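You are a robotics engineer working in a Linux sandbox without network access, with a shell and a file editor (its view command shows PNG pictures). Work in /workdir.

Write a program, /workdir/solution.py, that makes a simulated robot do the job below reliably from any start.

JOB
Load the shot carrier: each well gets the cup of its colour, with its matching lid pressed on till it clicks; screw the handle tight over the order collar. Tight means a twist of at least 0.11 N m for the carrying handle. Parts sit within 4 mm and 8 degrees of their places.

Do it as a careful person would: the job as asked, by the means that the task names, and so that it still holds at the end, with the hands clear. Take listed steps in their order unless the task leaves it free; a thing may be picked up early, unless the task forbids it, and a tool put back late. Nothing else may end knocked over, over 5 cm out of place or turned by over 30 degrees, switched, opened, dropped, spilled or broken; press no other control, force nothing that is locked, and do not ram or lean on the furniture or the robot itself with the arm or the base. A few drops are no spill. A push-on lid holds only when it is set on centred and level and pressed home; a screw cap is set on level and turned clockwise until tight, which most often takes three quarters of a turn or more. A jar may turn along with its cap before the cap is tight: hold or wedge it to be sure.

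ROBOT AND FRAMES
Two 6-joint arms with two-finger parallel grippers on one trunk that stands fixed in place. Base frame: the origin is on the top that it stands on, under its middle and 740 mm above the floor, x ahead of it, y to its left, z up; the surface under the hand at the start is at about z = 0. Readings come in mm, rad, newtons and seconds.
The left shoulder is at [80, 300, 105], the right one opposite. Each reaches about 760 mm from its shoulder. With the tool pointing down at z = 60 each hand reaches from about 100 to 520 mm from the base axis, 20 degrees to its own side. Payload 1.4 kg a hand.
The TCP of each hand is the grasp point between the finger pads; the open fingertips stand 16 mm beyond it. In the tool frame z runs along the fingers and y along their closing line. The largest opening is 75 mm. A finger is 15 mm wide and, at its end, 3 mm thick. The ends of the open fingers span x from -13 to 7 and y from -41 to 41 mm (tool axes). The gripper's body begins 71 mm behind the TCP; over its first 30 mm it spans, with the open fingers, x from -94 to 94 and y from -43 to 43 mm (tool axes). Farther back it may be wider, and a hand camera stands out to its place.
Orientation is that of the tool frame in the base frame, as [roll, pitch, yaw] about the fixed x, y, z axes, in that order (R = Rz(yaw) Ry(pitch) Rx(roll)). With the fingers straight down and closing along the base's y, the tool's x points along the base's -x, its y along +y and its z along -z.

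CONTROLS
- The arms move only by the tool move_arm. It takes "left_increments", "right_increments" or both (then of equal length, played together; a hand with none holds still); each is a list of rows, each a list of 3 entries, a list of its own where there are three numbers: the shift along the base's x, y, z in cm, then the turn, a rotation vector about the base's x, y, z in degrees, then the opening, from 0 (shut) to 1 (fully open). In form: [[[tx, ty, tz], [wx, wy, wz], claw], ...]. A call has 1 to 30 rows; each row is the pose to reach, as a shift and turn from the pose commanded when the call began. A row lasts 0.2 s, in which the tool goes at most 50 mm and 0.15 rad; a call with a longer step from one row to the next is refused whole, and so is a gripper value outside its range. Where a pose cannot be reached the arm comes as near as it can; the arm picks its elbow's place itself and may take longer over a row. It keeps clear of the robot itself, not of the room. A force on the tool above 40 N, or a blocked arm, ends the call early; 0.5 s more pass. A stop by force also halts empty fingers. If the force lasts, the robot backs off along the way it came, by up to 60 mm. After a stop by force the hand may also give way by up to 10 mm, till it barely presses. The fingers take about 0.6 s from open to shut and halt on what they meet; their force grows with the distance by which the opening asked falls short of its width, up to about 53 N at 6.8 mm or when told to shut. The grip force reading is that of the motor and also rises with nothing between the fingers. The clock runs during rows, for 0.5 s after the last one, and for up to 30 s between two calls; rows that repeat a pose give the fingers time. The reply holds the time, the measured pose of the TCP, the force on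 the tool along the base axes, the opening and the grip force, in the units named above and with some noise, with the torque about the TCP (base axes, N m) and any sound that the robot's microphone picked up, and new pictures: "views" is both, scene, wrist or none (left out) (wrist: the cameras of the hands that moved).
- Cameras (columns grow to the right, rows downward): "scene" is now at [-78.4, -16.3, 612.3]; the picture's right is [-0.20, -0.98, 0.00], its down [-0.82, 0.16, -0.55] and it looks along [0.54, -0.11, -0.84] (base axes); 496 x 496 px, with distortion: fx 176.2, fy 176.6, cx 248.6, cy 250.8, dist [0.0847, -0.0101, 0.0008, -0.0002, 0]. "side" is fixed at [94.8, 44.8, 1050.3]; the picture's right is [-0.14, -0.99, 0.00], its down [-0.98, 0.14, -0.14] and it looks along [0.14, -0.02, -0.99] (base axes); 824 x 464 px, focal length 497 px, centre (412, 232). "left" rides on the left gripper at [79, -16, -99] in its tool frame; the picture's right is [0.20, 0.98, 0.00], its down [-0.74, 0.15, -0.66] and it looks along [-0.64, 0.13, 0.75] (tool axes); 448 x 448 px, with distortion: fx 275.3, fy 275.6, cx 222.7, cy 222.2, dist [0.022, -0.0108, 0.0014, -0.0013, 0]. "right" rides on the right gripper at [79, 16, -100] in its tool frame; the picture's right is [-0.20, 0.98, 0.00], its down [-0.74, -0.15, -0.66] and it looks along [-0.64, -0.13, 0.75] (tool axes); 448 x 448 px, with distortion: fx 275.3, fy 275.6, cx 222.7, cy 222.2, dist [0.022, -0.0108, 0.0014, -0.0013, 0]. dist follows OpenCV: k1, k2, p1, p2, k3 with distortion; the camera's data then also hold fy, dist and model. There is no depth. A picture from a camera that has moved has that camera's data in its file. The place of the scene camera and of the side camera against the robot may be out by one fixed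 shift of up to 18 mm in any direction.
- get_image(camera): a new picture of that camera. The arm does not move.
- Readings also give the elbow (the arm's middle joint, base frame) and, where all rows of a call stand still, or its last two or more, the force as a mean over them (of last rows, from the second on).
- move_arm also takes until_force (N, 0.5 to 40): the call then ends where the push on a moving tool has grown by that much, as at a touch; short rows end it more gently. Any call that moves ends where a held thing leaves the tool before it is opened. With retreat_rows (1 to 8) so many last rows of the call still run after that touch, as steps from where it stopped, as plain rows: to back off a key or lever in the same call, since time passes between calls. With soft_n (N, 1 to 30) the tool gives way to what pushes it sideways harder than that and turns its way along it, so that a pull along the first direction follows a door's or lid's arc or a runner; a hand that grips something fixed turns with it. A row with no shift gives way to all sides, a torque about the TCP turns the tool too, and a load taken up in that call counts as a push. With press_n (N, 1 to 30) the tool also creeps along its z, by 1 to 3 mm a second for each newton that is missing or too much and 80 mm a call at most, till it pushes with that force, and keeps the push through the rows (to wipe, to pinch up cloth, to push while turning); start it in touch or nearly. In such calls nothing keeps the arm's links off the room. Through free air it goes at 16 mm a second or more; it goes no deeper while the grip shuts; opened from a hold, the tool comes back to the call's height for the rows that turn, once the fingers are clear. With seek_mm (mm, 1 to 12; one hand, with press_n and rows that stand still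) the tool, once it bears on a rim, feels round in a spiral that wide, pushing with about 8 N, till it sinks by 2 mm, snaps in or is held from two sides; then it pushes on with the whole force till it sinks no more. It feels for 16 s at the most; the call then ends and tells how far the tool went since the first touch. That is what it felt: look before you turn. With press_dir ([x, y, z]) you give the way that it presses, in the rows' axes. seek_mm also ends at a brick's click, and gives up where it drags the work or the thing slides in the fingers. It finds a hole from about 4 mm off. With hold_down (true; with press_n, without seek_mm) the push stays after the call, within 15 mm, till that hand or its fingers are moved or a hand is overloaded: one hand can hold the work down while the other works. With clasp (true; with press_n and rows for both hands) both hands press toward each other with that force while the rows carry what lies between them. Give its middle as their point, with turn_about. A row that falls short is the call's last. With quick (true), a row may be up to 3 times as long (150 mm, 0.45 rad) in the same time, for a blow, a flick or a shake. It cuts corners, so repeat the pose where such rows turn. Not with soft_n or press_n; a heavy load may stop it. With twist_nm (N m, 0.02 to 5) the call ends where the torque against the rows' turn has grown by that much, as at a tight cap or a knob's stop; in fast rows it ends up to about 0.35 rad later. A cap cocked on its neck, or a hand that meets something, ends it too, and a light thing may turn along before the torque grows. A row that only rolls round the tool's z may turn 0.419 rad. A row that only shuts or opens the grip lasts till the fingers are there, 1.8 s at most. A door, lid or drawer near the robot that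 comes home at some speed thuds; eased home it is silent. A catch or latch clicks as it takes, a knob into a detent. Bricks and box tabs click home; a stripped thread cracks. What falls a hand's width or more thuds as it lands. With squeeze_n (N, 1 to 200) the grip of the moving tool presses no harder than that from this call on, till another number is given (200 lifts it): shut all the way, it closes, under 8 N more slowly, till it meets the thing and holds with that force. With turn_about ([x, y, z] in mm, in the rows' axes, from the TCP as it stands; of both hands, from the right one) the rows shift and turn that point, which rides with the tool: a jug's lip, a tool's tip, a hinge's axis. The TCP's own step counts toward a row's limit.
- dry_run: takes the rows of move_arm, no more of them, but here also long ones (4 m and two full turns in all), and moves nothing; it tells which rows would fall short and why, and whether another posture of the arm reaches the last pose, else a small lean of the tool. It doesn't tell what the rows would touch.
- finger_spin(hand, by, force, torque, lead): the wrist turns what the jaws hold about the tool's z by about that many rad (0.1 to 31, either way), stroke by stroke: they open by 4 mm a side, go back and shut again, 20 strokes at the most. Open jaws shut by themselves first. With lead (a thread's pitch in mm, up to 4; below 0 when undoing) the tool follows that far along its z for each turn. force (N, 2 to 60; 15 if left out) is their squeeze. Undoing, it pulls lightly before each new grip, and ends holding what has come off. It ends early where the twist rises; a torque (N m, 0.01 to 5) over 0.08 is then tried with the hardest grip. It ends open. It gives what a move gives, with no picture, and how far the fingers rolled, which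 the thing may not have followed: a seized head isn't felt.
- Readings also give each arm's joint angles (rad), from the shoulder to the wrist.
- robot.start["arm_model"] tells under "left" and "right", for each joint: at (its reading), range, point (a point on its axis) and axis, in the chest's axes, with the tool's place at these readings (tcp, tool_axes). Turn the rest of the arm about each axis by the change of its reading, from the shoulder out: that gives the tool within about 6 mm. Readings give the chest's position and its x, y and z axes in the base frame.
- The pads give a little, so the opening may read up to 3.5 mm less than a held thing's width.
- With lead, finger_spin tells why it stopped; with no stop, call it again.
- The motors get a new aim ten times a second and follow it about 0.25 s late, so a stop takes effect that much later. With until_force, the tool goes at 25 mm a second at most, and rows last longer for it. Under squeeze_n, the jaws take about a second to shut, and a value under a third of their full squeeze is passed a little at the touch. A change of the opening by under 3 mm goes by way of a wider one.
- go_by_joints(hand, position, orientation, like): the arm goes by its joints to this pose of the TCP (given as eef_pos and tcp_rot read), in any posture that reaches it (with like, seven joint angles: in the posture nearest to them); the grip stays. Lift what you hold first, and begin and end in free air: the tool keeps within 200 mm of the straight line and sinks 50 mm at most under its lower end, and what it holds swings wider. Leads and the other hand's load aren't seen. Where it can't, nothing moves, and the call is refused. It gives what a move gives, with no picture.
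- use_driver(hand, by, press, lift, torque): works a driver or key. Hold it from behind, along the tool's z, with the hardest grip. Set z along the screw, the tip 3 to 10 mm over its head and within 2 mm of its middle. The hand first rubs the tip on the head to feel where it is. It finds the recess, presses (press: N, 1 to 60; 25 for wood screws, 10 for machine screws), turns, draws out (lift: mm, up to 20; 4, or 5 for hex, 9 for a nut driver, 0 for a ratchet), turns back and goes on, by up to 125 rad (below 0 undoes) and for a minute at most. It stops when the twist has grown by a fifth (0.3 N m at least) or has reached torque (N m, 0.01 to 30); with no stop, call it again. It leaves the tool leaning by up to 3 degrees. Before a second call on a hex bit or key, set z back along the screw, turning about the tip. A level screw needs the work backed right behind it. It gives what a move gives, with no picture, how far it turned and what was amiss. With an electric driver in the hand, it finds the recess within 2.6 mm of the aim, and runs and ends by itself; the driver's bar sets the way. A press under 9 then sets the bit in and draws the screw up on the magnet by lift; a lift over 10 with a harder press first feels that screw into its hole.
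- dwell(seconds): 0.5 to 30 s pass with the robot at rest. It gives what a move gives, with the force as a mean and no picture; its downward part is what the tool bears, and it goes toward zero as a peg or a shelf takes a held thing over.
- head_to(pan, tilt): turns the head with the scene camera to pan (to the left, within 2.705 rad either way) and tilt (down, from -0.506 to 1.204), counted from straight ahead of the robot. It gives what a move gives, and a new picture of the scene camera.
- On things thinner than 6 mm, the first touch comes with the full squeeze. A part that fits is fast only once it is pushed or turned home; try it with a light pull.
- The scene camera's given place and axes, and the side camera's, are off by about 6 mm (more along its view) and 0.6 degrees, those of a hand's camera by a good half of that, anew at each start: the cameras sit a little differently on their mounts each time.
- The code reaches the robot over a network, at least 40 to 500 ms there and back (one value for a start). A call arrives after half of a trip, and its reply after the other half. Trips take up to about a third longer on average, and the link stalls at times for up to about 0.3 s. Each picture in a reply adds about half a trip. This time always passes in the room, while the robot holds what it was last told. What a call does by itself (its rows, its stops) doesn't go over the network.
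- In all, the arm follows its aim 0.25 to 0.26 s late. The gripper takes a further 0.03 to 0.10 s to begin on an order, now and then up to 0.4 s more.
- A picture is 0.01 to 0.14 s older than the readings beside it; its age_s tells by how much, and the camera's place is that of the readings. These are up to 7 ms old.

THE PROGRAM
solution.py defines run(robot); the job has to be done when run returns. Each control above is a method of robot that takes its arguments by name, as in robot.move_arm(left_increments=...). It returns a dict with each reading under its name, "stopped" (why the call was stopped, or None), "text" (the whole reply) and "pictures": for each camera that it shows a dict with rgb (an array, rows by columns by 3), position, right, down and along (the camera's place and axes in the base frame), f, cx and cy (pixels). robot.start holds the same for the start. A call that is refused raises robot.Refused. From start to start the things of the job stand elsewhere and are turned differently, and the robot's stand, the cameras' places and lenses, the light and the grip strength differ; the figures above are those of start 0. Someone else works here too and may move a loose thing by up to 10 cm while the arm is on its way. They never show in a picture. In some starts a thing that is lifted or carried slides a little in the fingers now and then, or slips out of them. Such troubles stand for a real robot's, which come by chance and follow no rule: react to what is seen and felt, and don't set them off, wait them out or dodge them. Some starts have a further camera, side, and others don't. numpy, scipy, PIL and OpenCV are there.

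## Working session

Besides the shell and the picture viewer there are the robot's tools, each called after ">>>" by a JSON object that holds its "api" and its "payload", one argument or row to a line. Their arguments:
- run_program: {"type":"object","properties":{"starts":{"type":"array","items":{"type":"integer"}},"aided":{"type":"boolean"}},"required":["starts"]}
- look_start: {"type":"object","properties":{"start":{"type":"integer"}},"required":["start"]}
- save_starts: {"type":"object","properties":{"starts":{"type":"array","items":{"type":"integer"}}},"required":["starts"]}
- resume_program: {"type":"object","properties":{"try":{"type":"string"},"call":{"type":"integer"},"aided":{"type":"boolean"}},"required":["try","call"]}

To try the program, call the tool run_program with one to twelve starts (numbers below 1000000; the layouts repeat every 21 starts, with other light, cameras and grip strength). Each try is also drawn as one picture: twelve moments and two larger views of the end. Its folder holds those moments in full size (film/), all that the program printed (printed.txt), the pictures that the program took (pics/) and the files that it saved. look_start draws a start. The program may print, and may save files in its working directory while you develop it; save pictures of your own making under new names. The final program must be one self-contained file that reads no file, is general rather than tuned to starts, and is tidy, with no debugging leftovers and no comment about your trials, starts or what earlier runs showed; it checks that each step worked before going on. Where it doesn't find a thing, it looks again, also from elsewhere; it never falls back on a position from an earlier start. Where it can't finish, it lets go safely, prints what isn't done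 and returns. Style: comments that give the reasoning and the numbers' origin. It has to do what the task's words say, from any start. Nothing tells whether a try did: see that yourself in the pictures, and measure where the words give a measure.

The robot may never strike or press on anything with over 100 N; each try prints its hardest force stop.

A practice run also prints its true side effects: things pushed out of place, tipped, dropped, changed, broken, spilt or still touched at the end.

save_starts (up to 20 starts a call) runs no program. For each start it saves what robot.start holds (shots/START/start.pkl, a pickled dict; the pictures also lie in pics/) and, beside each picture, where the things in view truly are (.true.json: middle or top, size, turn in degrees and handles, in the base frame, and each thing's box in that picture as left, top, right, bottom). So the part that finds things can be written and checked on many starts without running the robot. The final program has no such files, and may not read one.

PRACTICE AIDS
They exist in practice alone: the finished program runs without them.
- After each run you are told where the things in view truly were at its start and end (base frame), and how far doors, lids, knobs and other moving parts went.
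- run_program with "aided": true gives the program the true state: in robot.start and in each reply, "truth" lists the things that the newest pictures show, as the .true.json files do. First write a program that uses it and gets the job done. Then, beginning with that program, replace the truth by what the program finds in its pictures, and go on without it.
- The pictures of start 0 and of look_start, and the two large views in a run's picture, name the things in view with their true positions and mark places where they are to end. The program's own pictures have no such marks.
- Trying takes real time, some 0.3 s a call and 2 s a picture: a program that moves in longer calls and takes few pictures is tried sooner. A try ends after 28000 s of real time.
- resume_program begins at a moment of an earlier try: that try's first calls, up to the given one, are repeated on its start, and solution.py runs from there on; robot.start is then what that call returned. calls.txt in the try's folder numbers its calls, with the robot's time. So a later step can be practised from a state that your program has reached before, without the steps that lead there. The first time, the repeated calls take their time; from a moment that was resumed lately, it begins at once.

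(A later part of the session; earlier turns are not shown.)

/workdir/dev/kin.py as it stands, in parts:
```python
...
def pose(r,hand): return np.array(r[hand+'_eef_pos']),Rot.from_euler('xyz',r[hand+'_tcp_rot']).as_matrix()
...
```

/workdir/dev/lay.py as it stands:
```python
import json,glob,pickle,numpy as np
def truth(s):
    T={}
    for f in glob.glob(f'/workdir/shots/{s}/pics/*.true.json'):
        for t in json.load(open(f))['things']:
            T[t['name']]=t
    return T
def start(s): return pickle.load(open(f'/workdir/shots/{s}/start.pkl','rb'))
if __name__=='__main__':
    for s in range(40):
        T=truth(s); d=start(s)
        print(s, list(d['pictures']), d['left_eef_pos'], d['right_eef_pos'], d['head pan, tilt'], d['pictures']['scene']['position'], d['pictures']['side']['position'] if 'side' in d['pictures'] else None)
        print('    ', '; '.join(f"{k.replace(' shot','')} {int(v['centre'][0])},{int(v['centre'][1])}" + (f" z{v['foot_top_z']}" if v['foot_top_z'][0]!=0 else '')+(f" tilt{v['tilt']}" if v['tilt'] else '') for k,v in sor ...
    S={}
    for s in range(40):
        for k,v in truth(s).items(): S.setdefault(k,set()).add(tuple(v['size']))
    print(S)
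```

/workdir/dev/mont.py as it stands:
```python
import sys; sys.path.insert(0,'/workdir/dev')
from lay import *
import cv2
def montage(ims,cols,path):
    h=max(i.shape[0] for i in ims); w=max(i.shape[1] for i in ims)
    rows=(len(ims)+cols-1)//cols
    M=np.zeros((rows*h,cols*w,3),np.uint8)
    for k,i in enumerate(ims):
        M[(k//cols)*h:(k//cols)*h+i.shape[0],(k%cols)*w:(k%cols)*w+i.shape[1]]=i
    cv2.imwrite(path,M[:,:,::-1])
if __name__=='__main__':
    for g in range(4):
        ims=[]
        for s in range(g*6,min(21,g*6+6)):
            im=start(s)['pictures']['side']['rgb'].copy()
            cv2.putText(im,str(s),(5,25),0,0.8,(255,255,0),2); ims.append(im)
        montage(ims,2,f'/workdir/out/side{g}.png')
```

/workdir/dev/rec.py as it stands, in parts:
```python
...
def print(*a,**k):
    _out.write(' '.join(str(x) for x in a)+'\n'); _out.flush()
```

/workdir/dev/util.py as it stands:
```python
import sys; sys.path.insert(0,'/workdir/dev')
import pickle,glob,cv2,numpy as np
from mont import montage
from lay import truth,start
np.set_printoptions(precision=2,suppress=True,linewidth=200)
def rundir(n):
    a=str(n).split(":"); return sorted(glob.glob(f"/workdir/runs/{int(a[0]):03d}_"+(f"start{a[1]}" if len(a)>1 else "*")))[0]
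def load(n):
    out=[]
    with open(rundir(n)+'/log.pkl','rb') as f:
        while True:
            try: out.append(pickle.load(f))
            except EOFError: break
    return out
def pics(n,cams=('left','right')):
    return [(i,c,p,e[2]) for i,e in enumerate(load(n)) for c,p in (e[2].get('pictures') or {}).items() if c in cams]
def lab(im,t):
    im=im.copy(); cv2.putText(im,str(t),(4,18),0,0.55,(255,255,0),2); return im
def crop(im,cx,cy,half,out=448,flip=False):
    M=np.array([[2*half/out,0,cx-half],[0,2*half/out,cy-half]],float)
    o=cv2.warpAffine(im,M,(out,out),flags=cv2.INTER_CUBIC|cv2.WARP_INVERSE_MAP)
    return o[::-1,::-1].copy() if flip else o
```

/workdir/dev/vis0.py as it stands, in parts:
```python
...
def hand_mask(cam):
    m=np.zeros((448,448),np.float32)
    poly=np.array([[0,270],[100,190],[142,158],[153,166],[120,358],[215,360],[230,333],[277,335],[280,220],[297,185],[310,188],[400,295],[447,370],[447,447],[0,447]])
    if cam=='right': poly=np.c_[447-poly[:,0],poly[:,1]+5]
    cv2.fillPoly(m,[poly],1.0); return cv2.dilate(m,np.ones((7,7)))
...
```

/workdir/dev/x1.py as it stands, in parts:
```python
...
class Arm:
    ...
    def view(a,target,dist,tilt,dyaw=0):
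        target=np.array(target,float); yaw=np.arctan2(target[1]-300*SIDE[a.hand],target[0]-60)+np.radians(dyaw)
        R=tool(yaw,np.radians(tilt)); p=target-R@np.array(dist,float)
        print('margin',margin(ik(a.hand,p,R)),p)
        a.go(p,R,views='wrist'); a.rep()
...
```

View /workdir/out/a.png

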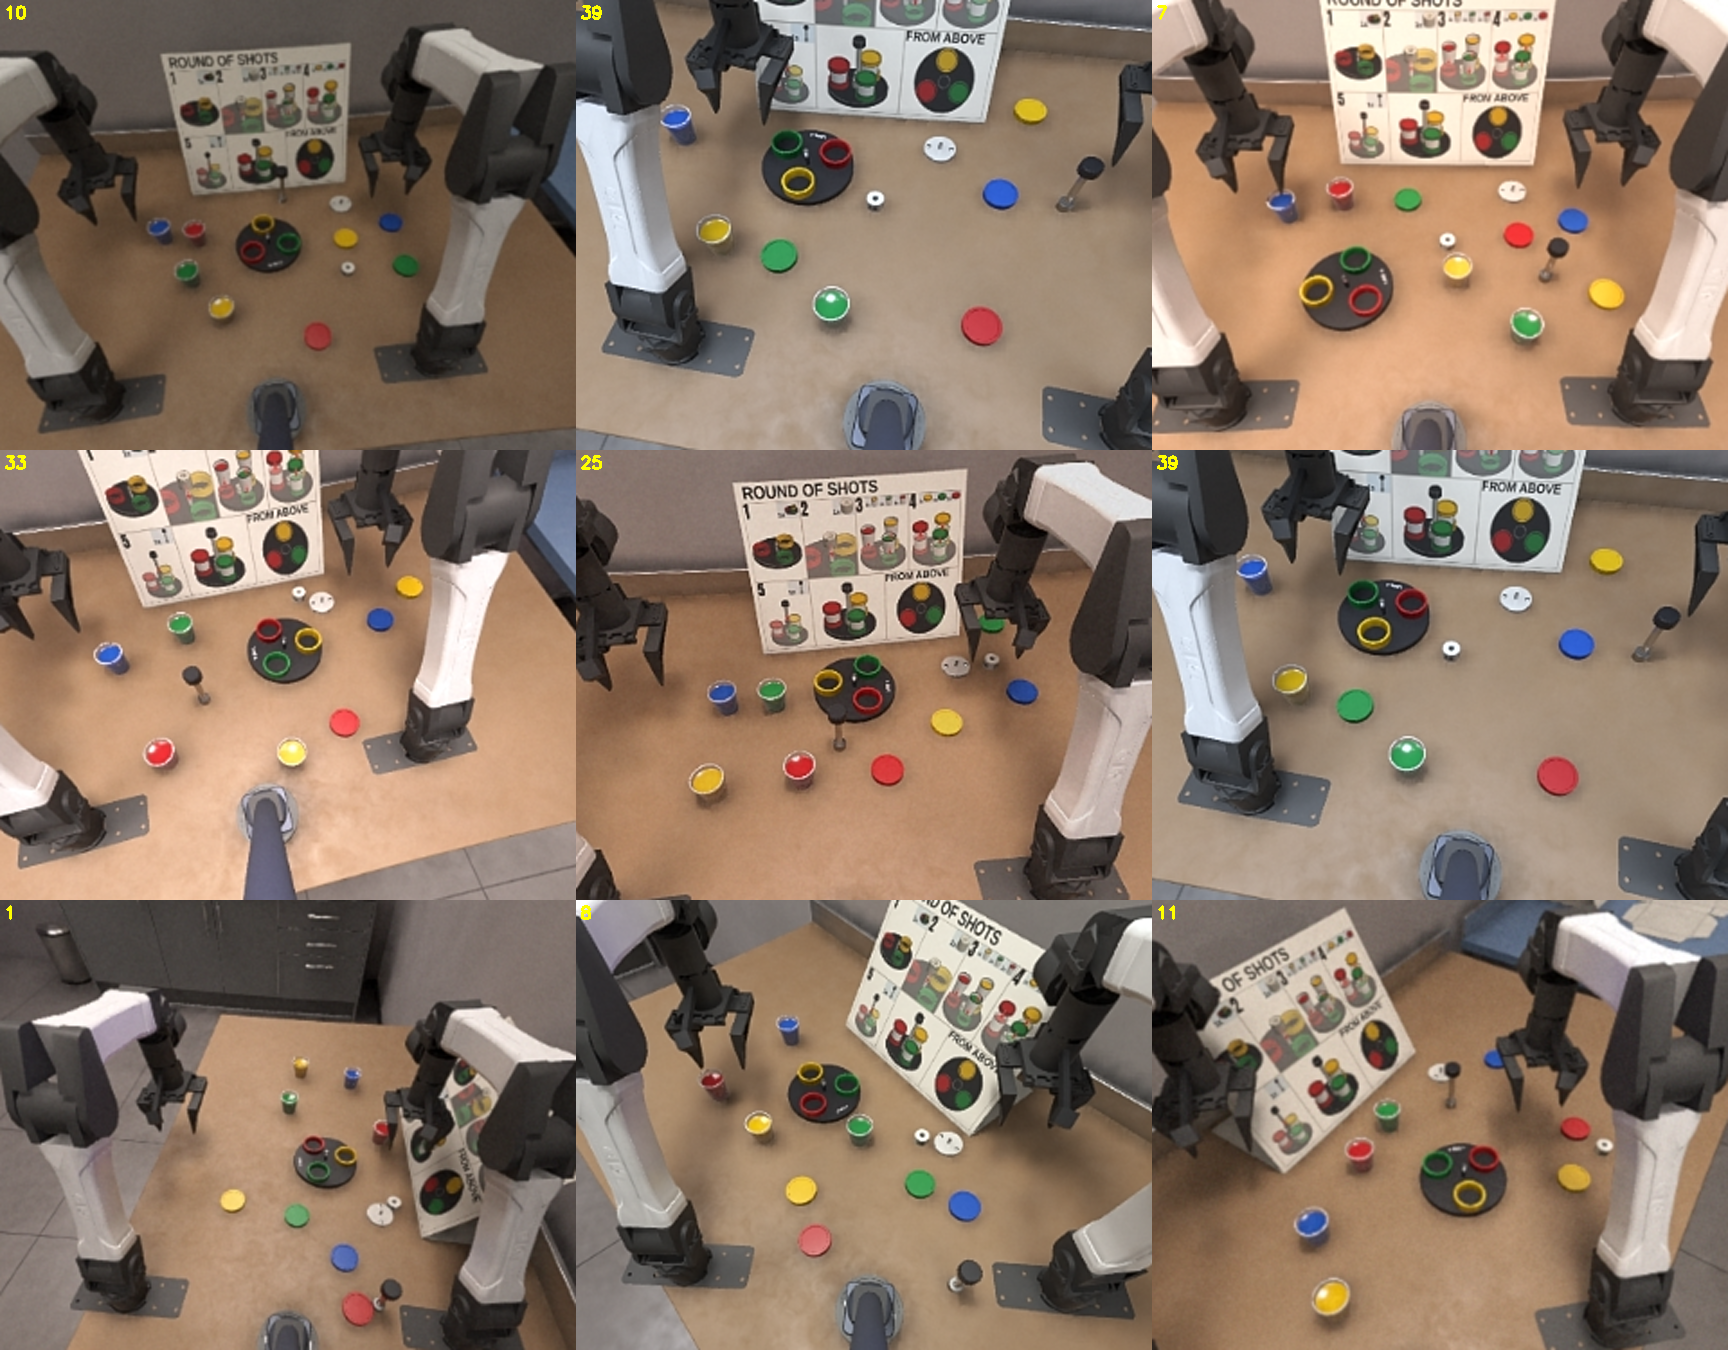

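```bash
mkdir -p /workdir/src; cd /workdir/src; cat > a_head.py <<'E'
"""Load the shot carrier in the leaflet's order: collar, cups, lids, handle.

Lengths are mm, angles rad, forces N.  The working frame has the table top at z = 0.

The arms' readings are some degrees off and their joints stick, while the collar and the
handle leave about 1 mm of play on the stud.  So each arm first calibrates itself on the
carrier, every pick and every placing is aimed with the hand's own camera, and every fine
move ends in a small dying shake that frees the joints from their friction.
"""
import itertools
from collections import namedtuple

import cv2
import numpy as np
from scipy.spatial.transform import Rotation

DEG = np.pi / 180
UP = np.array([0.0, 0.0, 1.0])


class Failed(Exception):
    """A step did not work; the message says what was seen or felt."""


# ---------------------------------------------------------------------------- geometry

def rot(vector):
    return Rotation.from_rotvec(vector).as_matrix()


def rotvec(matrix):
    return Rotation.from_matrix(matrix).as_rotvec()


def rot_x(a):
    c, s = np.cos(a), np.sin(a)
    return np.array([[1, 0, 0], [0, c, -s], [0, s, c]])


def rot_y(a):
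    c, s = np.cos(a), np.sin(a)
    return np.array([[c, 0, s], [0, 1, 0], [-s, 0, c]])


def rot_z(a):
    c, s = np.cos(a), np.sin(a)
    return np.array([[c, -s, 0], [s, c, 0], [0, 0, 1]])


def norm(v):
    return np.linalg.norm(v, axis=-1)


def unit(v):
    return v / (norm(v)[..., None] + 1e-12)


def wrap(angle):
    return (angle + np.pi) % (2 * np.pi) - np.pi


def heading(angle):
    return np.array([np.cos(angle), np.sin(angle), 0.0])


def turn_between(a, b):
    """The shortest rotation that takes the unit vector a to b."""
    return rot(unit(np.cross(a, b)) * np.arccos(np.clip(a @ b, -1, 1)))


def circle(radius, z, count, first=0.0, last=360.0):
    """Points on a level arc; its ends are given in degrees."""
    a = (first + (last - first) * (np.arange(count) + 0.5) / count) * DEG
    return np.c_[radius * np.cos(a), radius * np.sin(a), np.full(count, float(z))]


class Pose:
    """A rigid transform: position p and rotation R."""

    def __init__(self, p=(0, 0, 0), R=np.eye(3)):
        self.p, self.R = np.array(p, float), R

    def __mul__(self, other):
        return Pose(self.p + self.R @ other.p, self.R @ other.R)

    def __call__(self, points):
        return np.asarray(points, float) @ self.R.T + self.p

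    def inverse(self):
        return Pose(-self.R.T @ self.p, self.R.T)

    def shifted(self, shift):
        return Pose(self.p + shift, self.R)

    def raised(self, height):
        return self.shifted(height * UP)

    def toward(self, other, share):
        return Pose(self.p + share * (other.p - self.p), rot(share * rotvec(other.R @ self.R.T)) @ self.R)

    def lean(self):
        """Angle between its z axis and the vertical."""
        return np.arccos(np.clip(self.R[2, 2], -1, 1))


def tool_axes(yaw, tilt):
    """Jaws level, the camera looking toward yaw, the fingers pointing forward of straight down by tilt."""
    return rot_z(yaw) @ rot_y(np.pi - tilt)


def yaw_and_tilt(R):
    yaw = np.arctan2(-R[0, 1], R[1, 1])
    return yaw, np.arctan2(R[:, 2] @ heading(yaw), -R[2, 2])


E
cat > b_kin.py <<'E'
# ---------------------------------------------------------------------------- kinematics

# Link lengths and joint ranges are those of robot.start["arm_model"], without its dummy joint.
SIDE = {"left": 1.0, "right": -1.0}
SHOULDER_OUT, UPPER_ARM, FOREARM, FOREARM_BEND, WRIST = 20.0, 264.0, 252.2, 0.2401, 74.0
WRIST_TO_TCP = np.array([44.0, 0.0, 166.3])
JOINT_LOW = np.array([-2.583, -1.536, 0.035, -1.536, 0.035, -2.059])
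JOINT_HIGH = np.array([3.019, 2.059, 3.054, 1.536, 3.107, 2.059])


def arm_base(hand):
    """Where the arm's first axis passes shoulder height."""
    return np.array([60.0, 300.0 * SIDE[hand], 105.0])


def chain(hand, q):
    """The tool's pose and the points shoulder, elbow, first and second wrist joint."""
    side = SIDE[hand]
    R = rot_z(-side * q[0])
    points = [arm_base(hand) + R[:, 0] * SHOULDER_OUT]
    for length, pitch in ((UPPER_ARM, q[1]), (FOREARM, q[1] + q[2] - FOREARM_BEND), (WRIST, q[1] + q[2] + q[3])):
        points.append(points[-1] + length * (np.sin(pitch) * R[:, 0] + np.cos(pitch) * UP))
    R = R @ rot_y(q[1] + q[2] + q[3]) @ rot_x(side * (np.pi / 2 - q[4])) @ rot_z(-side * q[5])
    return Pose(points[-1] + R @ WRIST_TO_TCP, R), np.array(points)


def forward(hand, q):
    return chain(hand, q)[0]


def inverse(hand, pose):
    """Elbow-up joint angles for a tool pose, whatever their ranges; None beyond the arm's length."""
    side = SIDE[hand]
    wrist = pose(-WRIST_TO_TCP) - arm_base(hand)
    bearing = np.arctan2(wrist[1], wrist[0])
    M = rot_z(-bearing) @ pose.R
    pitch = np.arctan2(M[0, 2], M[2, 2]) % (2 * np.pi)
    out = np.hypot(wrist[0], wrist[1]) - SHOULDER_OUT - WRIST * np.sin(pitch)
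    up = wrist[2] - WRIST * np.cos(pitch)
    cos_elbow = (out ** 2 + up ** 2 - UPPER_ARM ** 2 - FOREARM ** 2) / (2 * UPPER_ARM * FOREARM)
    if abs(cos_elbow) > 1:
        return None
    elbow = np.arccos(cos_elbow)
    shoulder = np.arctan2(out, up) - np.arctan2(FOREARM * np.sin(elbow), UPPER_ARM + FOREARM * cos_elbow)
    elbow += FOREARM_BEND
    return np.array([-side * bearing, shoulder, elbow, pitch - shoulder - elbow,
                     np.pi / 2 + side * np.arcsin(np.clip(M[1, 2], -1, 1)), -side * np.arctan2(M[1, 0], M[1, 1])])


def joint_margin(q):
    return -1.0 if q is None else min((q - JOINT_LOW).min(), (JOINT_HIGH - q).min())


E
cat > c_parts.py <<'E'
# ---------------------------------------------------------------------------- the parts

# Every part is a stack of upright cylinders about its foot.  The sizes were measured by fitting
# these outlines to pictures from many sides.  `stuff` names the look of the surface: edges of
# "shiny" stuff have no fixed colour, "plain" stuff only hides what lies behind it, and beside
# "murky" stuff no edge is trusted at all.
Solid = namedtuple("Solid", "stuff radius bottom top bore x y", defaults=(0.0, 0.0, 0.0))

COLOURS = ("red", "green", "yellow", "blue")
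DECK, WELL_TOP, STUD_TOP, WELL_CIRCLE = 16.0, 32.0, 49.0, 50.0
CUP_HEIGHT, DRINK_LEVEL, LID_HEIGHT, COLLAR_HEIGHT, HANDLE_HEIGHT = 52.0, 42.0, 11.0, 20.0, 104.0


def part_solids(kind, colour=None):
    if kind == "cup":
        return [Solid(colour, 22.4, DRINK_LEVEL - 0.05, DRINK_LEVEL), Solid("plain", 21.0, 0, DRINK_LEVEL - 0.05),
                Solid("shiny", 25.0, 50.3, 51.7, 23.2)]
    if kind == "lid":
        return [Solid(colour, 28.0, 0, LID_HEIGHT)]
    if kind == "collar":
        return [Solid("white", 13.5, COLLAR_HEIGHT - 0.05, COLLAR_HEIGHT, 5.0),
                Solid("plain", 13.5, 0, COLLAR_HEIGHT - 0.05, 5.0)]
    if kind == "handle":
        return [Solid("black", 15.6, 88.0, HANDLE_HEIGHT), Solid("shiny", 6.0, 16.0, 88.0), Solid("shiny", 11.0, 0, 16.0)]
    return [Solid("white", 28.0, 0, 5.0), Solid("murky", 4.0, 5.0, 20.0)]


def carrier_solids(wells):
    """The empty carrier; wells maps each colour to its well's middle in the carrier's frame."""
    solids = [Solid("black", 78.9, 0, DECK - 2), Solid("black", 77.0, DECK - 2, DECK), Solid("murky", 4.5, DECK, STUD_TOP)]
    for colour, (x, y, _) in wells.items():
        solids += [Solid(colour, 26.25, DECK, WELL_TOP - 2, 21.75, x, y),
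                   Solid(colour, 26.25, WELL_TOP - 2, WELL_TOP, 22.9, x, y)]
    return solids


def moved_solids(solids, shift):
    return [s._replace(x=s.x + shift[0], y=s.y + shift[1], bottom=s.bottom + shift[2], top=s.top + shift[2])
            for s in solids]


E
cat > d_vision.py <<'E'
# ---------------------------------------------------------------------------- pictures

TABLE_RGB = np.float32([180, 145, 115])  # every picture is balanced so that the table has this colour


def ramp(value, low, high):
    return np.clip((value - low) / (high - low), 0, 1)


def likeness(rgb, stuff):
    """How much balanced colours look like a stuff, from 0 to 1."""
    r, g, b = (rgb[..., k] + 8 for k in range(3))
    warm, mellow = np.log(r / g), np.log(g / b)  # both about 0.22 on the table, 0.3 in its shadows
    if stuff == "red":
        return ramp(warm - 0.5 * np.abs(mellow), 0.25, 0.6)
    if stuff == "green":
        return ramp(-warm, 0.0, 0.4) * ramp(mellow, -0.05, 0.15)
    if stuff == "yellow":
        return ramp(mellow - warm, 0.12, 0.55) * ramp(warm, -0.2, -0.05)
    if stuff == "blue":
        return ramp(-mellow, 0.12, 0.45)
    if stuff == "white":
        return ramp(warm + mellow, 0.36, 0.18) * ramp(b, 100, 150)
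    # Black plastic turns grey under a lamp, but never as warm as the table's shadows.
    return ramp(np.maximum(r, g) + 130 * np.clip(np.abs(warm + mellow), 0, 0.4), 170, 110)


def sample(image, pixels):
    pixels = np.asarray(pixels, np.float32)
    return cv2.remap(image, pixels[..., 0], pixels[..., 1], cv2.INTER_LINEAR, borderMode=cv2.BORDER_REPLICATE)


class View:
    """A colour-balanced picture, its camera, and a mask of what the robot hides in it."""

    def __init__(self, picture):
        rgb = np.asarray(picture["rgb"], np.float32)
        r, g, b = (rgb[::3, ::3, k] + 1 for k in range(3))
        table = (r / g > 1.08) & (r / g < 1.45) & (b / g > 0.68) & (b / g < 0.92) & (r / b > 1.24) & (g > 60)
        if table.sum() > 500:
            rgb = rgb * TABLE_RGB / np.percentile(rgb[::3, ::3][table], 65, axis=0).astype(np.float32)
        self.rgb = rgb
        axes = np.column_stack([picture["right"], picture["down"], picture["along"]])
        self.pose = Pose(picture["position"], Rotation.from_matrix(axes).as_matrix())
        self.focal = np.array([picture["f"], picture.get("fy", picture["f"])])
        self.middle = np.array([picture["cx"], picture["cy"]]) - 0.5
        self.lens = np.array(picture.get("dist", np.zeros(5)), float)
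        self.hidden = np.ones(rgb.shape[:2], np.float32)
        self.hidden[3:-3, 3:-3] = 0
        self.maps = {}

    def like(self, stuff):
        if stuff not in self.maps:
            self.maps[stuff] = likeness(self.rgb, stuff).astype(np.float32)
        return self.maps[stuff]

    def distort(self, x, y):
        k1, k2, p1, p2, k3 = self.lens
        r = x * x + y * y
        gain = 1 + r * (k1 + r * (k2 + r * k3))
        return x * gain + 2 * p1 * x * y + p2 * (r + 2 * x * x), y * gain + p1 * (r + 2 * y * y) + 2 * p2 * x * y

    def project(self, points):
        local = (np.asarray(points, float) - self.pose.p) @ self.pose.R
        # Clipped outside the picture, where the lens polynomial would fold back into it.
        flat = np.clip(local[..., :2] / np.maximum(local[..., 2:], 1e-3), -1.7, 1.7)
        return np.stack(self.distort(flat[..., 0], flat[..., 1]), -1) * self.focal + self.middle

    def rays(self, pixels):
        seen = (np.asarray(pixels, float) - self.middle) / self.focal
        flat = seen.copy()
        for _ in range(6):
            flat += seen - np.stack(self.distort(flat[..., 0], flat[..., 1]), -1)
        return unit(np.concatenate([flat, np.ones_like(flat[..., :1])], -1)) @ self.pose.R.T

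    def on_level(self, pixels, z):
        rays = self.rays(pixels)
        return self.pose.p + rays * ((z - self.pose.p[2]) / np.minimum(rays[..., 2], -1e-3))[..., None]


# ---------------------------------------------------------------------------- outline fitting

Fit = namedtuple("Fit", "pose share count")  # share and count of the outline's points that lie on an edge


def first_hit(solids, eye, rays):
    """For each ray the stuff that it meets first ("" for none)."""
    nearest, stuff = np.full(len(rays), np.inf), np.full(len(rays), "", "U8")
    flat = np.maximum(rays[:, 0] ** 2 + rays[:, 1] ** 2, 1e-12)
    rise = np.where(np.abs(rays[:, 2]) < 1e-9, 1e-9, rays[:, 2])
    for s in solids:
        offset = eye[:2] - [s.x, s.y]
        closest = -(rays[:, :2] @ offset) / flat
        miss = offset @ offset / flat - closest ** 2
        outer, inner = (np.sqrt(np.maximum(r * r / flat - miss, 0)) for r in (s.radius, s.bore))
        ends = np.sort([(s.bottom - eye[2]) / rise, (s.top - eye[2]) / rise], axis=0)
        enter, leave = np.maximum(ends[0], closest - outer), np.minimum(ends[1], closest + outer)
        enter = np.where(np.abs(enter - closest) < inner, closest + inner, enter)
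        hit = (enter < leave) & (enter > 0) & (enter < nearest)
        nearest[hit], stuff[hit] = enter[hit], s.stuff
    return stuff


def outline(view, solids, pose):
    """The visible borders between stuffs: model points, their pixels, outward normals and stuffs."""
    eye = pose.inverse()(view.pose.p)
    points, tangents, stuffs = [], [], []
    for s in solids:
        if s.stuff in ("plain", "murky"):
            continue
        lines = [circle(r, z, int(20 + 1.6 * r)) for r in (s.radius, s.bore) if r
                 for z in ([s.top, s.bottom] if s.top - s.bottom > 0.1 else [s.top])]
        along = [unit(np.cross(UP, line)) for line in lines]
        dx, dy = eye[:2] - [s.x, s.y]
        if np.hypot(dx, dy) > s.radius:
            heights = np.arange(s.bottom + 2, s.top - 1, 2.5)[:, None]
            for side in (-1, 1):
                angle = np.arctan2(dy, dx) + side * np.arccos(s.radius / np.hypot(dx, dy))
                lines.append(s.radius * heading(angle) + heights * UP)
                along.append(np.ones_like(heights) * UP)
        points.append(np.vstack(lines) + [s.x, s.y, 0])
        tangents += along
        stuffs += [s.stuff] * len(points[-1])
    points, stuffs = np.vstack(points), np.array(stuffs)
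    pixels = view.project(pose(points))
    normals = unit((view.project(pose(points + 0.2 * np.vstack(tangents))) - pixels)[:, ::-1] * [-1, 1])
    far_a, a, b, far_b = (first_hit(solids, eye, view.rays(pixels + step * normals) @ pose.R)
                          for step in (-2.2, -0.4, 0.4, 2.2))
    keep = (a != b) & (a == far_a) & (b == far_b) & ((a == stuffs) | (b == stuffs)) & (a != "murky") & (b != "murky")
    keep &= sample(view.hidden, pixels[None])[0] < 0.01
    normals[b == stuffs] *= -1
    return points[keep], pixels[keep], normals[keep], stuffs[keep]


def find_edges(view, pixels, normals, stuffs, reach):
    """Search up to `reach` pixels along each normal for the place where its stuff ends."""
    def across(centres, steps):
        return sample(view.rgb, centres[:, None] + steps[:, None] * normals[:, None])

    steps = np.arange(-reach - 1.5, reach + 1.6, 0.5)
    colours = across(pixels, steps)
    inner = (colours[:, :-6] + colours[:, 1:-5]) / 2
    outer = (colours[:, 6:] + colours[:, 5:-1]) / 2
    contrast = np.log((inner + 15) / (outer + 15))
    drop = np.minimum(norm(contrast) + 3 * norm(contrast - contrast.mean(-1, keepdims=True)), 2.5)
    for stuff in set(stuffs) - {"shiny"}:
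        rows = stuffs == stuff
        fall = likeness(inner[rows], stuff) - likeness(outer[rows], stuff)
        if stuff in ("white", "black"):
            fall += contrast[rows][..., 2] if stuff == "white" else -contrast[rows][..., 0]
        drop[rows] *= ramp(fall, 0, 0.4)
    steps = steps[3:-3]
    best = (drop * (1 - 0.5 * (steps / reach) ** 2)).argmax(1)
    edges = pixels + steps[best, None] * normals
    # The edge lies where the colour is half way; in linear light, or bright things would look too large.
    for _ in range(2):
        light = across(edges, np.arange(-2.5, 2.6, 0.5)) ** 2
        light -= 0.6 * light.mean(-1, keepdims=True)
        inner, outer = light[:, :2].mean(1, keepdims=True), light[:, -2:].mean(1, keepdims=True)
        inside = ((light[:, 2:-2] - outer) * (inner - outer)).sum(-1) / (((inner - outer) ** 2).sum(-1) + 1)
        edges += np.clip((inside.sum(1) - 3.5) / 2, -0.7, 0.7)[:, None] * normals
    return edges, drop[np.arange(len(best)), best] > 0.2


def fit_outline(view, solids, guess, shift_sd, turn_sd, reaches=(7, 4, 2.5, 2), pivot=(0, 0, 0), start=None):
    """Move a model from `start` until its outline lies on the picture's edges.

    shift_sd and turn_sd tell how far it may be from `guess`, along and about the frame's axes.
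    """
    prior = 1 / np.r_[np.ones(3) * shift_sd, np.ones(3) * turn_sd].clip(1e-6) ** 2
    centre = guess(pivot)

    def posed(x):
        turn = rot(x[3:])
        return Pose(centre + x[:3] + turn @ (guess.p - centre), turn @ guess.R)

    x = np.zeros(6) if start is None else np.r_[start(pivot) - centre, rotvec(start.R @ guess.R.T)]
    for reach in reaches:
        points, pixels, normals, stuffs = outline(view, solids, posed(x))
        if len(points) < 10:
            return Fit(guess, 0.0, 0)
        edges, found = find_edges(view, pixels, normals, stuffs, reach)

        def misses(x):
            return ((view.project(posed(x)(points)) - edges) * normals).sum(1)

        slopes = np.array([(misses(x + 1e-4 * e) - misses(x)) / 1e-4 for e in np.eye(6)]).T
        for scale in (0.6, 0.35, 0.22, 0.22):
            weights = found / (1 + (misses(x) / (scale * reach)) ** 2)
            # Neighbouring edges err together: they count as 30 independent ones, good to 0.3 pixels.
            weighted = slopes.T * weights * min(1, 30 / len(points)) / 0.3 ** 2
            x -= np.linalg.solve(weighted @ slopes + np.diag(prior), weighted @ misses(x) + prior * x)
    matched = found & (np.abs(misses(x)) < 1)
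    return Fit(posed(x), matched.mean(), int(matched.sum()))


E
cat > ../dev/lib.py <<'E'
import glob
_src=''.join(open(f).read() for f in sorted(glob.glob('/workdir/src/*.py')))
exec(compile(_src,'src','exec'))
import sys; sys.path.insert(0,'/workdir/dev')
from util import load,pics,lab,crop,montage,truth,start,rundir
import pickle
def overlay(view,solids,pose,half=None,out=400,text='',edges=True):
    pts,px,n,st=outline(view,solids,pose)
    if len(px)==0: return lab(np.zeros((out,out,3),np.uint8),text)
    c=(px.max(0)+px.min(0))/2; half=half or max(20,(px.max(0)-px.min(0)).max()/2+10)
    im=crop(view.rgb.clip(0,255).astype(np.uint8),c[0],c[1],half,out)
    e,f=find_edges(view,px,n,st,2)
    for P,col in (((e[f],(255,0,255)),) if edges else ())+((px,(0,255,255)),):
        for x,y in (P-c+half)*out/(2*half): cv2.circle(im,(int(round(x)),int(round(y))),1,col,-1)
    return lab(im[::-1,::-1].copy(),text)
def kindof(name):
    w=name.split()
    return (w[2],w[0]) if len(w)==3 else (w[-1],None)
E
cat > ../dev/t12.py <<'E'
from lib import *
import vis0
P={i:(c,p) for i,c,p,r in pics(4)[2:]}
ims=[]
for i,kind,col,px,z in ((15,'lid','blue',(104,163),11),(10,'lid','yellow',(170,193),11),(11,'lid','yellow',(168,195),11),(15,'collar',None,(218,167),20),(22,'handle',None,(235,179),104),(21,'handle',None,(220,176),104),(7,'cup','green',(70,171),42),(10,'cup','green',(154,308),42),(6,'cup','green',(170,180),42),(21,'cup','red',(426,46),42),(14,'stand',None,(274,183),5),(17,'stand',None,(53,148),5)):
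    v=View(P[i][1]); v.hidden=np.maximum(v.hidden,vis0.hand_mask(P[i][0])); S=part_solids(kind,col)
    g=Pose(v.on_level(np.array(px),z)-z*UP)
    f=fit_outline(v,S,g,15,[4*DEG,4*DEG,0],(7,5,4,2.5,2),pivot=(0,0,z)); print(i,kind,f.pose.p,rotvec(f.pose.R)/DEG,f.share,f.count)
    ims.append(overlay(v,S,f.pose,text=i))
montage(ims,4,'../out/a.png')
E
cd ../dev; python3 t12.py
```

```text
15 lid [ 399.84 -334.66   -1.76] [-1.69  2.97 -0.  ] 0.9552238805970149 64
10 lid [193.56  17.46   4.97] [-5.34 -0.21 -0.  ] 0.94 47
11 lid [244.97 -71.57   0.  ] [0. 0. 0.] 0.0 0
15 collar [ 397.17 -265.98    3.44] [-1.41  3.17  0.  ] 1.0 67
22 handle [ 240.52 -295.06   -5.79] [-1.49  3.91 -0.  ] 0.8840579710144928 122
21 handle [ 239.69 -297.87   -6.1 ] [-1.44  4.45  0.  ] 0.8602941176470589 117
7 cup [247.3  -40.04 -15.08] [-3.46 10.15  0.  ] 0.5409836065573771 66
10 cup [233.9  -49.42  11.52] [-5.44 -1.08  0.  ] 0.6015625 77
6 cup [299.75  17.67  11.74] [-4.89 -3.35  0.  ] 0.7586206896551724 88
21 cup [ 207.21 -151.14   -4.12] [-1.07  4.09 -0.  ] 0.9578947368421052 91
14 stand [ 482.45 -221.3   -13.76] [-1.69  7.12 -0.  ] 1.0 49
17 stand [ 485.78 -233.45   -3.88] [-0.66  6.56  0.  ] 0.9855072463768116 68
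```

View /workdir/out/a.png

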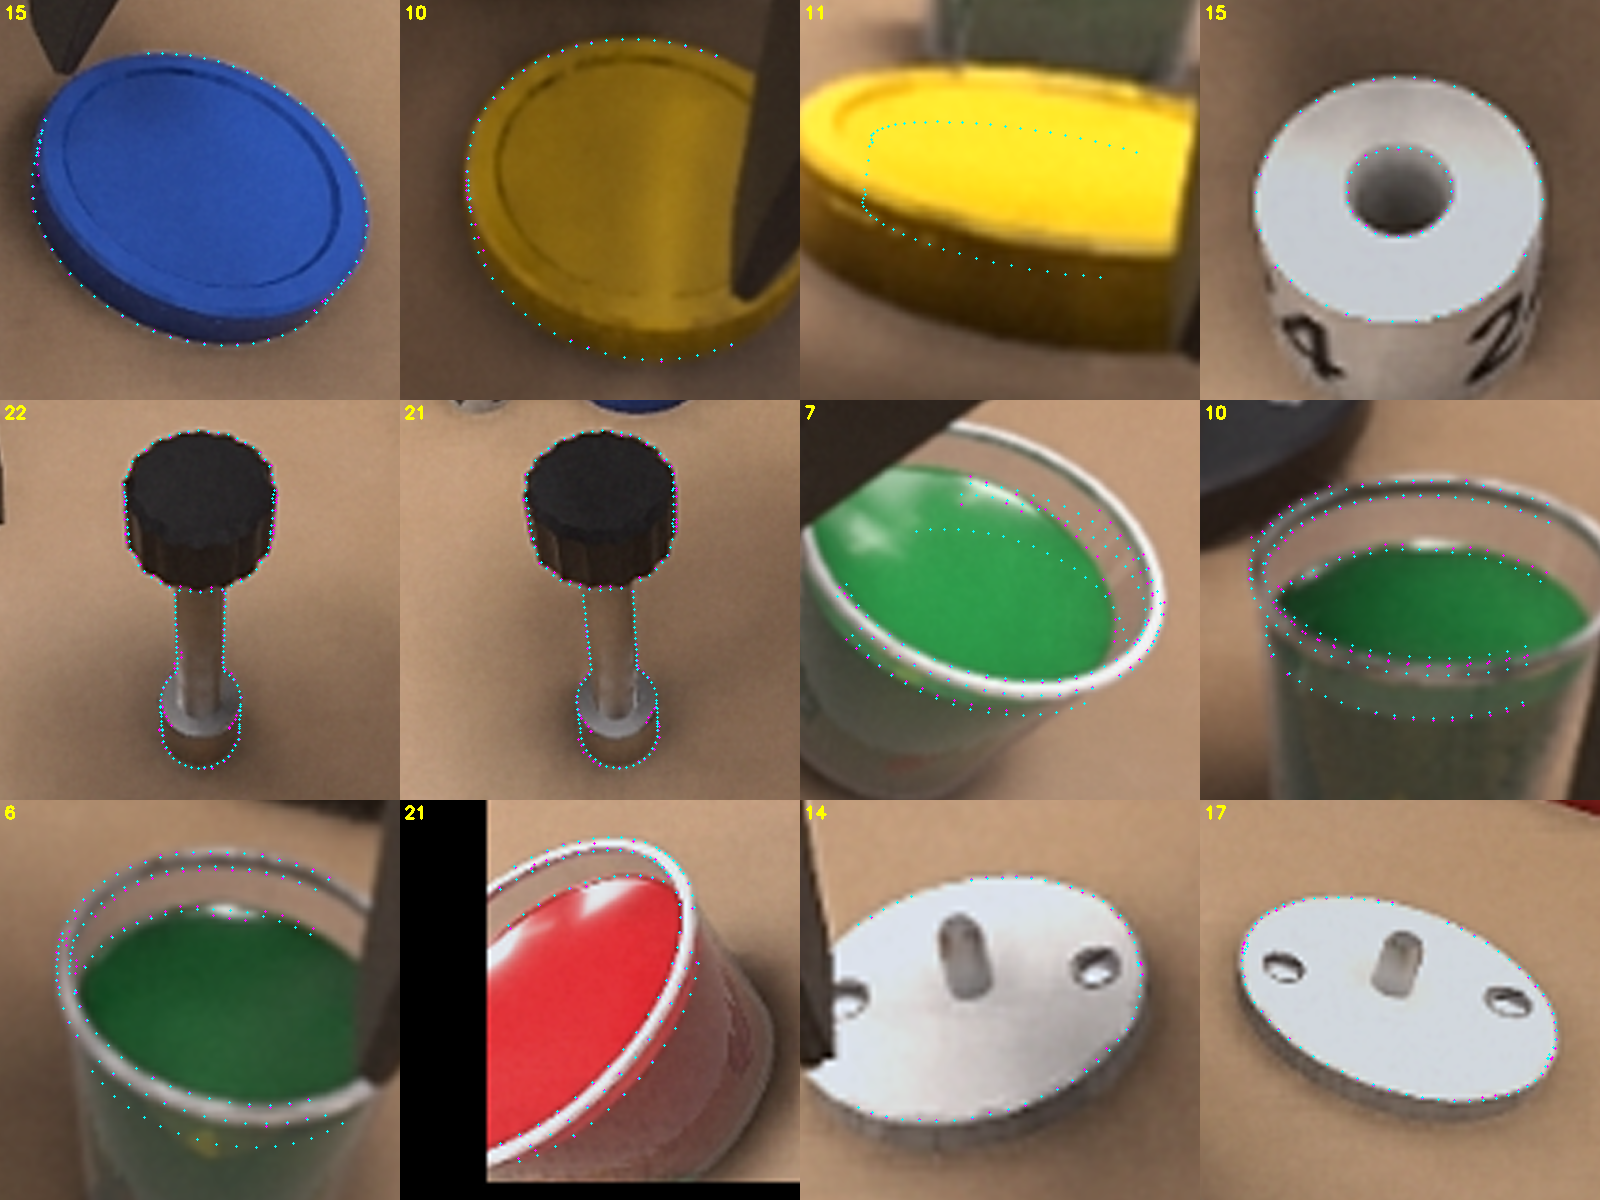

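```bash
cd /workdir && ls -la . src dev runs 2>/dev/null | head -120 && wc -l src/*.py
```

```text
.:
total 44
drwxr-xr-x  9 agent agent 4096 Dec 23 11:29 .
drwxr-xr-x 22 root  root  4096 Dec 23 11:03 ..
drwxr-xr-x  2 agent agent 4096 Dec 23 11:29 dev
drwxr-xr-x  2 agent agent 4096 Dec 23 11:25 out
drwxr-xr-x  2 agent agent 4096 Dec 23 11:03 pics
drwxr-xr-x 10 agent agent 4096 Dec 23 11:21 runs
drwxr-xr-x 42 agent agent 4096 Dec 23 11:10 shots
-rw-r--r--  1 agent agent 5036 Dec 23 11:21 solution.py
drwxr-xr-x  2 agent agent 4096 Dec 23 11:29 src
drwxr-xr-x  3 agent agent 4096 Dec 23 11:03 start0

dev:
total 108
drwxr-xr-x 2 agent agent 4096 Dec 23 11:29 .
drwxr-xr-x 9 agent agent 4096 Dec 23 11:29 ..
-rw-r--r-- 1 agent agent 1298 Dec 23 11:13 arm0.py
-rw-r--r-- 1 agent agent 1996 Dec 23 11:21 kin.py
-rw-r--r-- 1 agent agent  937 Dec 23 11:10 lay.py
-rw-r--r-- 1 agent agent  922 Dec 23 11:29 lib.py
-rw-r--r-- 1 agent agent  685 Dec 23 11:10 mont.py
-rw-r--r-- 1 agent agent  603 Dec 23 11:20 rec.py
-rw-r--r-- 1 agent agent 1002 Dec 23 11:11 t1.py
-rw-r--r-- 1 agent agent  658 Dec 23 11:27 t10.py
-rw-r--r-- 1 agent agent 1655 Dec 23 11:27 t11.py
-rw-r--r-- 1 agent agent  828 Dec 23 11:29 t12.py
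-rw-r--r-- 1 agent agent  805 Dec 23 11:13 t2.py
-rw-r--r-- 1 agent agent 1947 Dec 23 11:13 t3.py
-rw-r--r-- 1 agent agent 2182 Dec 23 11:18 t4.py
-rw-r--r-- 1 agent agent 2387 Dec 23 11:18 t5.py
-rw-r--r-- 1 agent agent  617 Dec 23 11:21 t6.py
-rw-r--r-- 1 agent agent  852 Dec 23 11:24 t7.py
-rw-r--r-- 1 agent agent 1628 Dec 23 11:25 t8.py
-rw-r--r-- 1 agent agent 2424 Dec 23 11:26 t9.py
-rw-r--r-- 1 agent agent 1008 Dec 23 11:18 util.py
-rw-r--r-- 1 agent agent 6082 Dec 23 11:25 vis0.py
-rw-r--r-- 1 agent agent 2660 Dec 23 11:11 x1.py
-rw-r--r-- 1 agent agent 1256 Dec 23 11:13 x2.py
-rw-r--r-- 1 agent agent 1254 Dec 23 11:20 x3.py
-rw-r--r-- 1 agent agent 1139 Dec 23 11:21 x4.py

runs:
total 40
drwxr-xr-x 10 agent agent 4096 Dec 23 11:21 .
drwxr-xr-x  9 agent agent 4096 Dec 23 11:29 ..
drwxr-xr-x  3 agent agent 4096 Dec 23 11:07 002_start1
drwxr-xr-x  4 agent agent 4096 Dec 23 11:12 004_start0
drwxr-xr-x  4 agent agent 4096 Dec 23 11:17 005_start20
drwxr-xr-x  4 agent agent 4096 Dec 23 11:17 005_start24
drwxr-xr-x  4 agent agent 4096 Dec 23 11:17 005_start3
drwxr-xr-x  4 agent agent 4096 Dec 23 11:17 005_start6
drwxr-xr-x  4 agent agent 4096 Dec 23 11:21 006_start0
drwxr-xr-x  4 agent agent 4096 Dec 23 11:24 007_start0

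src:
total 32
drwxr-xr-x 2 agent agent 4096 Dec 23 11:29 .
drwxr-xr-x 9 agent agent 4096 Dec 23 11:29 ..
-rw-r--r-- 1 agent agent 3196 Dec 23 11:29 a_head.py
-rw-r--r-- 1 agent agent 2334 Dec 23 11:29 b_kin.py
-rw-r--r-- 1 agent agent 2055 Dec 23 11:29 c_parts.py
-rw-r--r-- 1 agent agent 9743 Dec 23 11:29 d_vision.py
  115 src/a_head.py
   53 src/b_kin.py
   41 src/c_parts.py
  196 src/d_vision.py
  405 total
```

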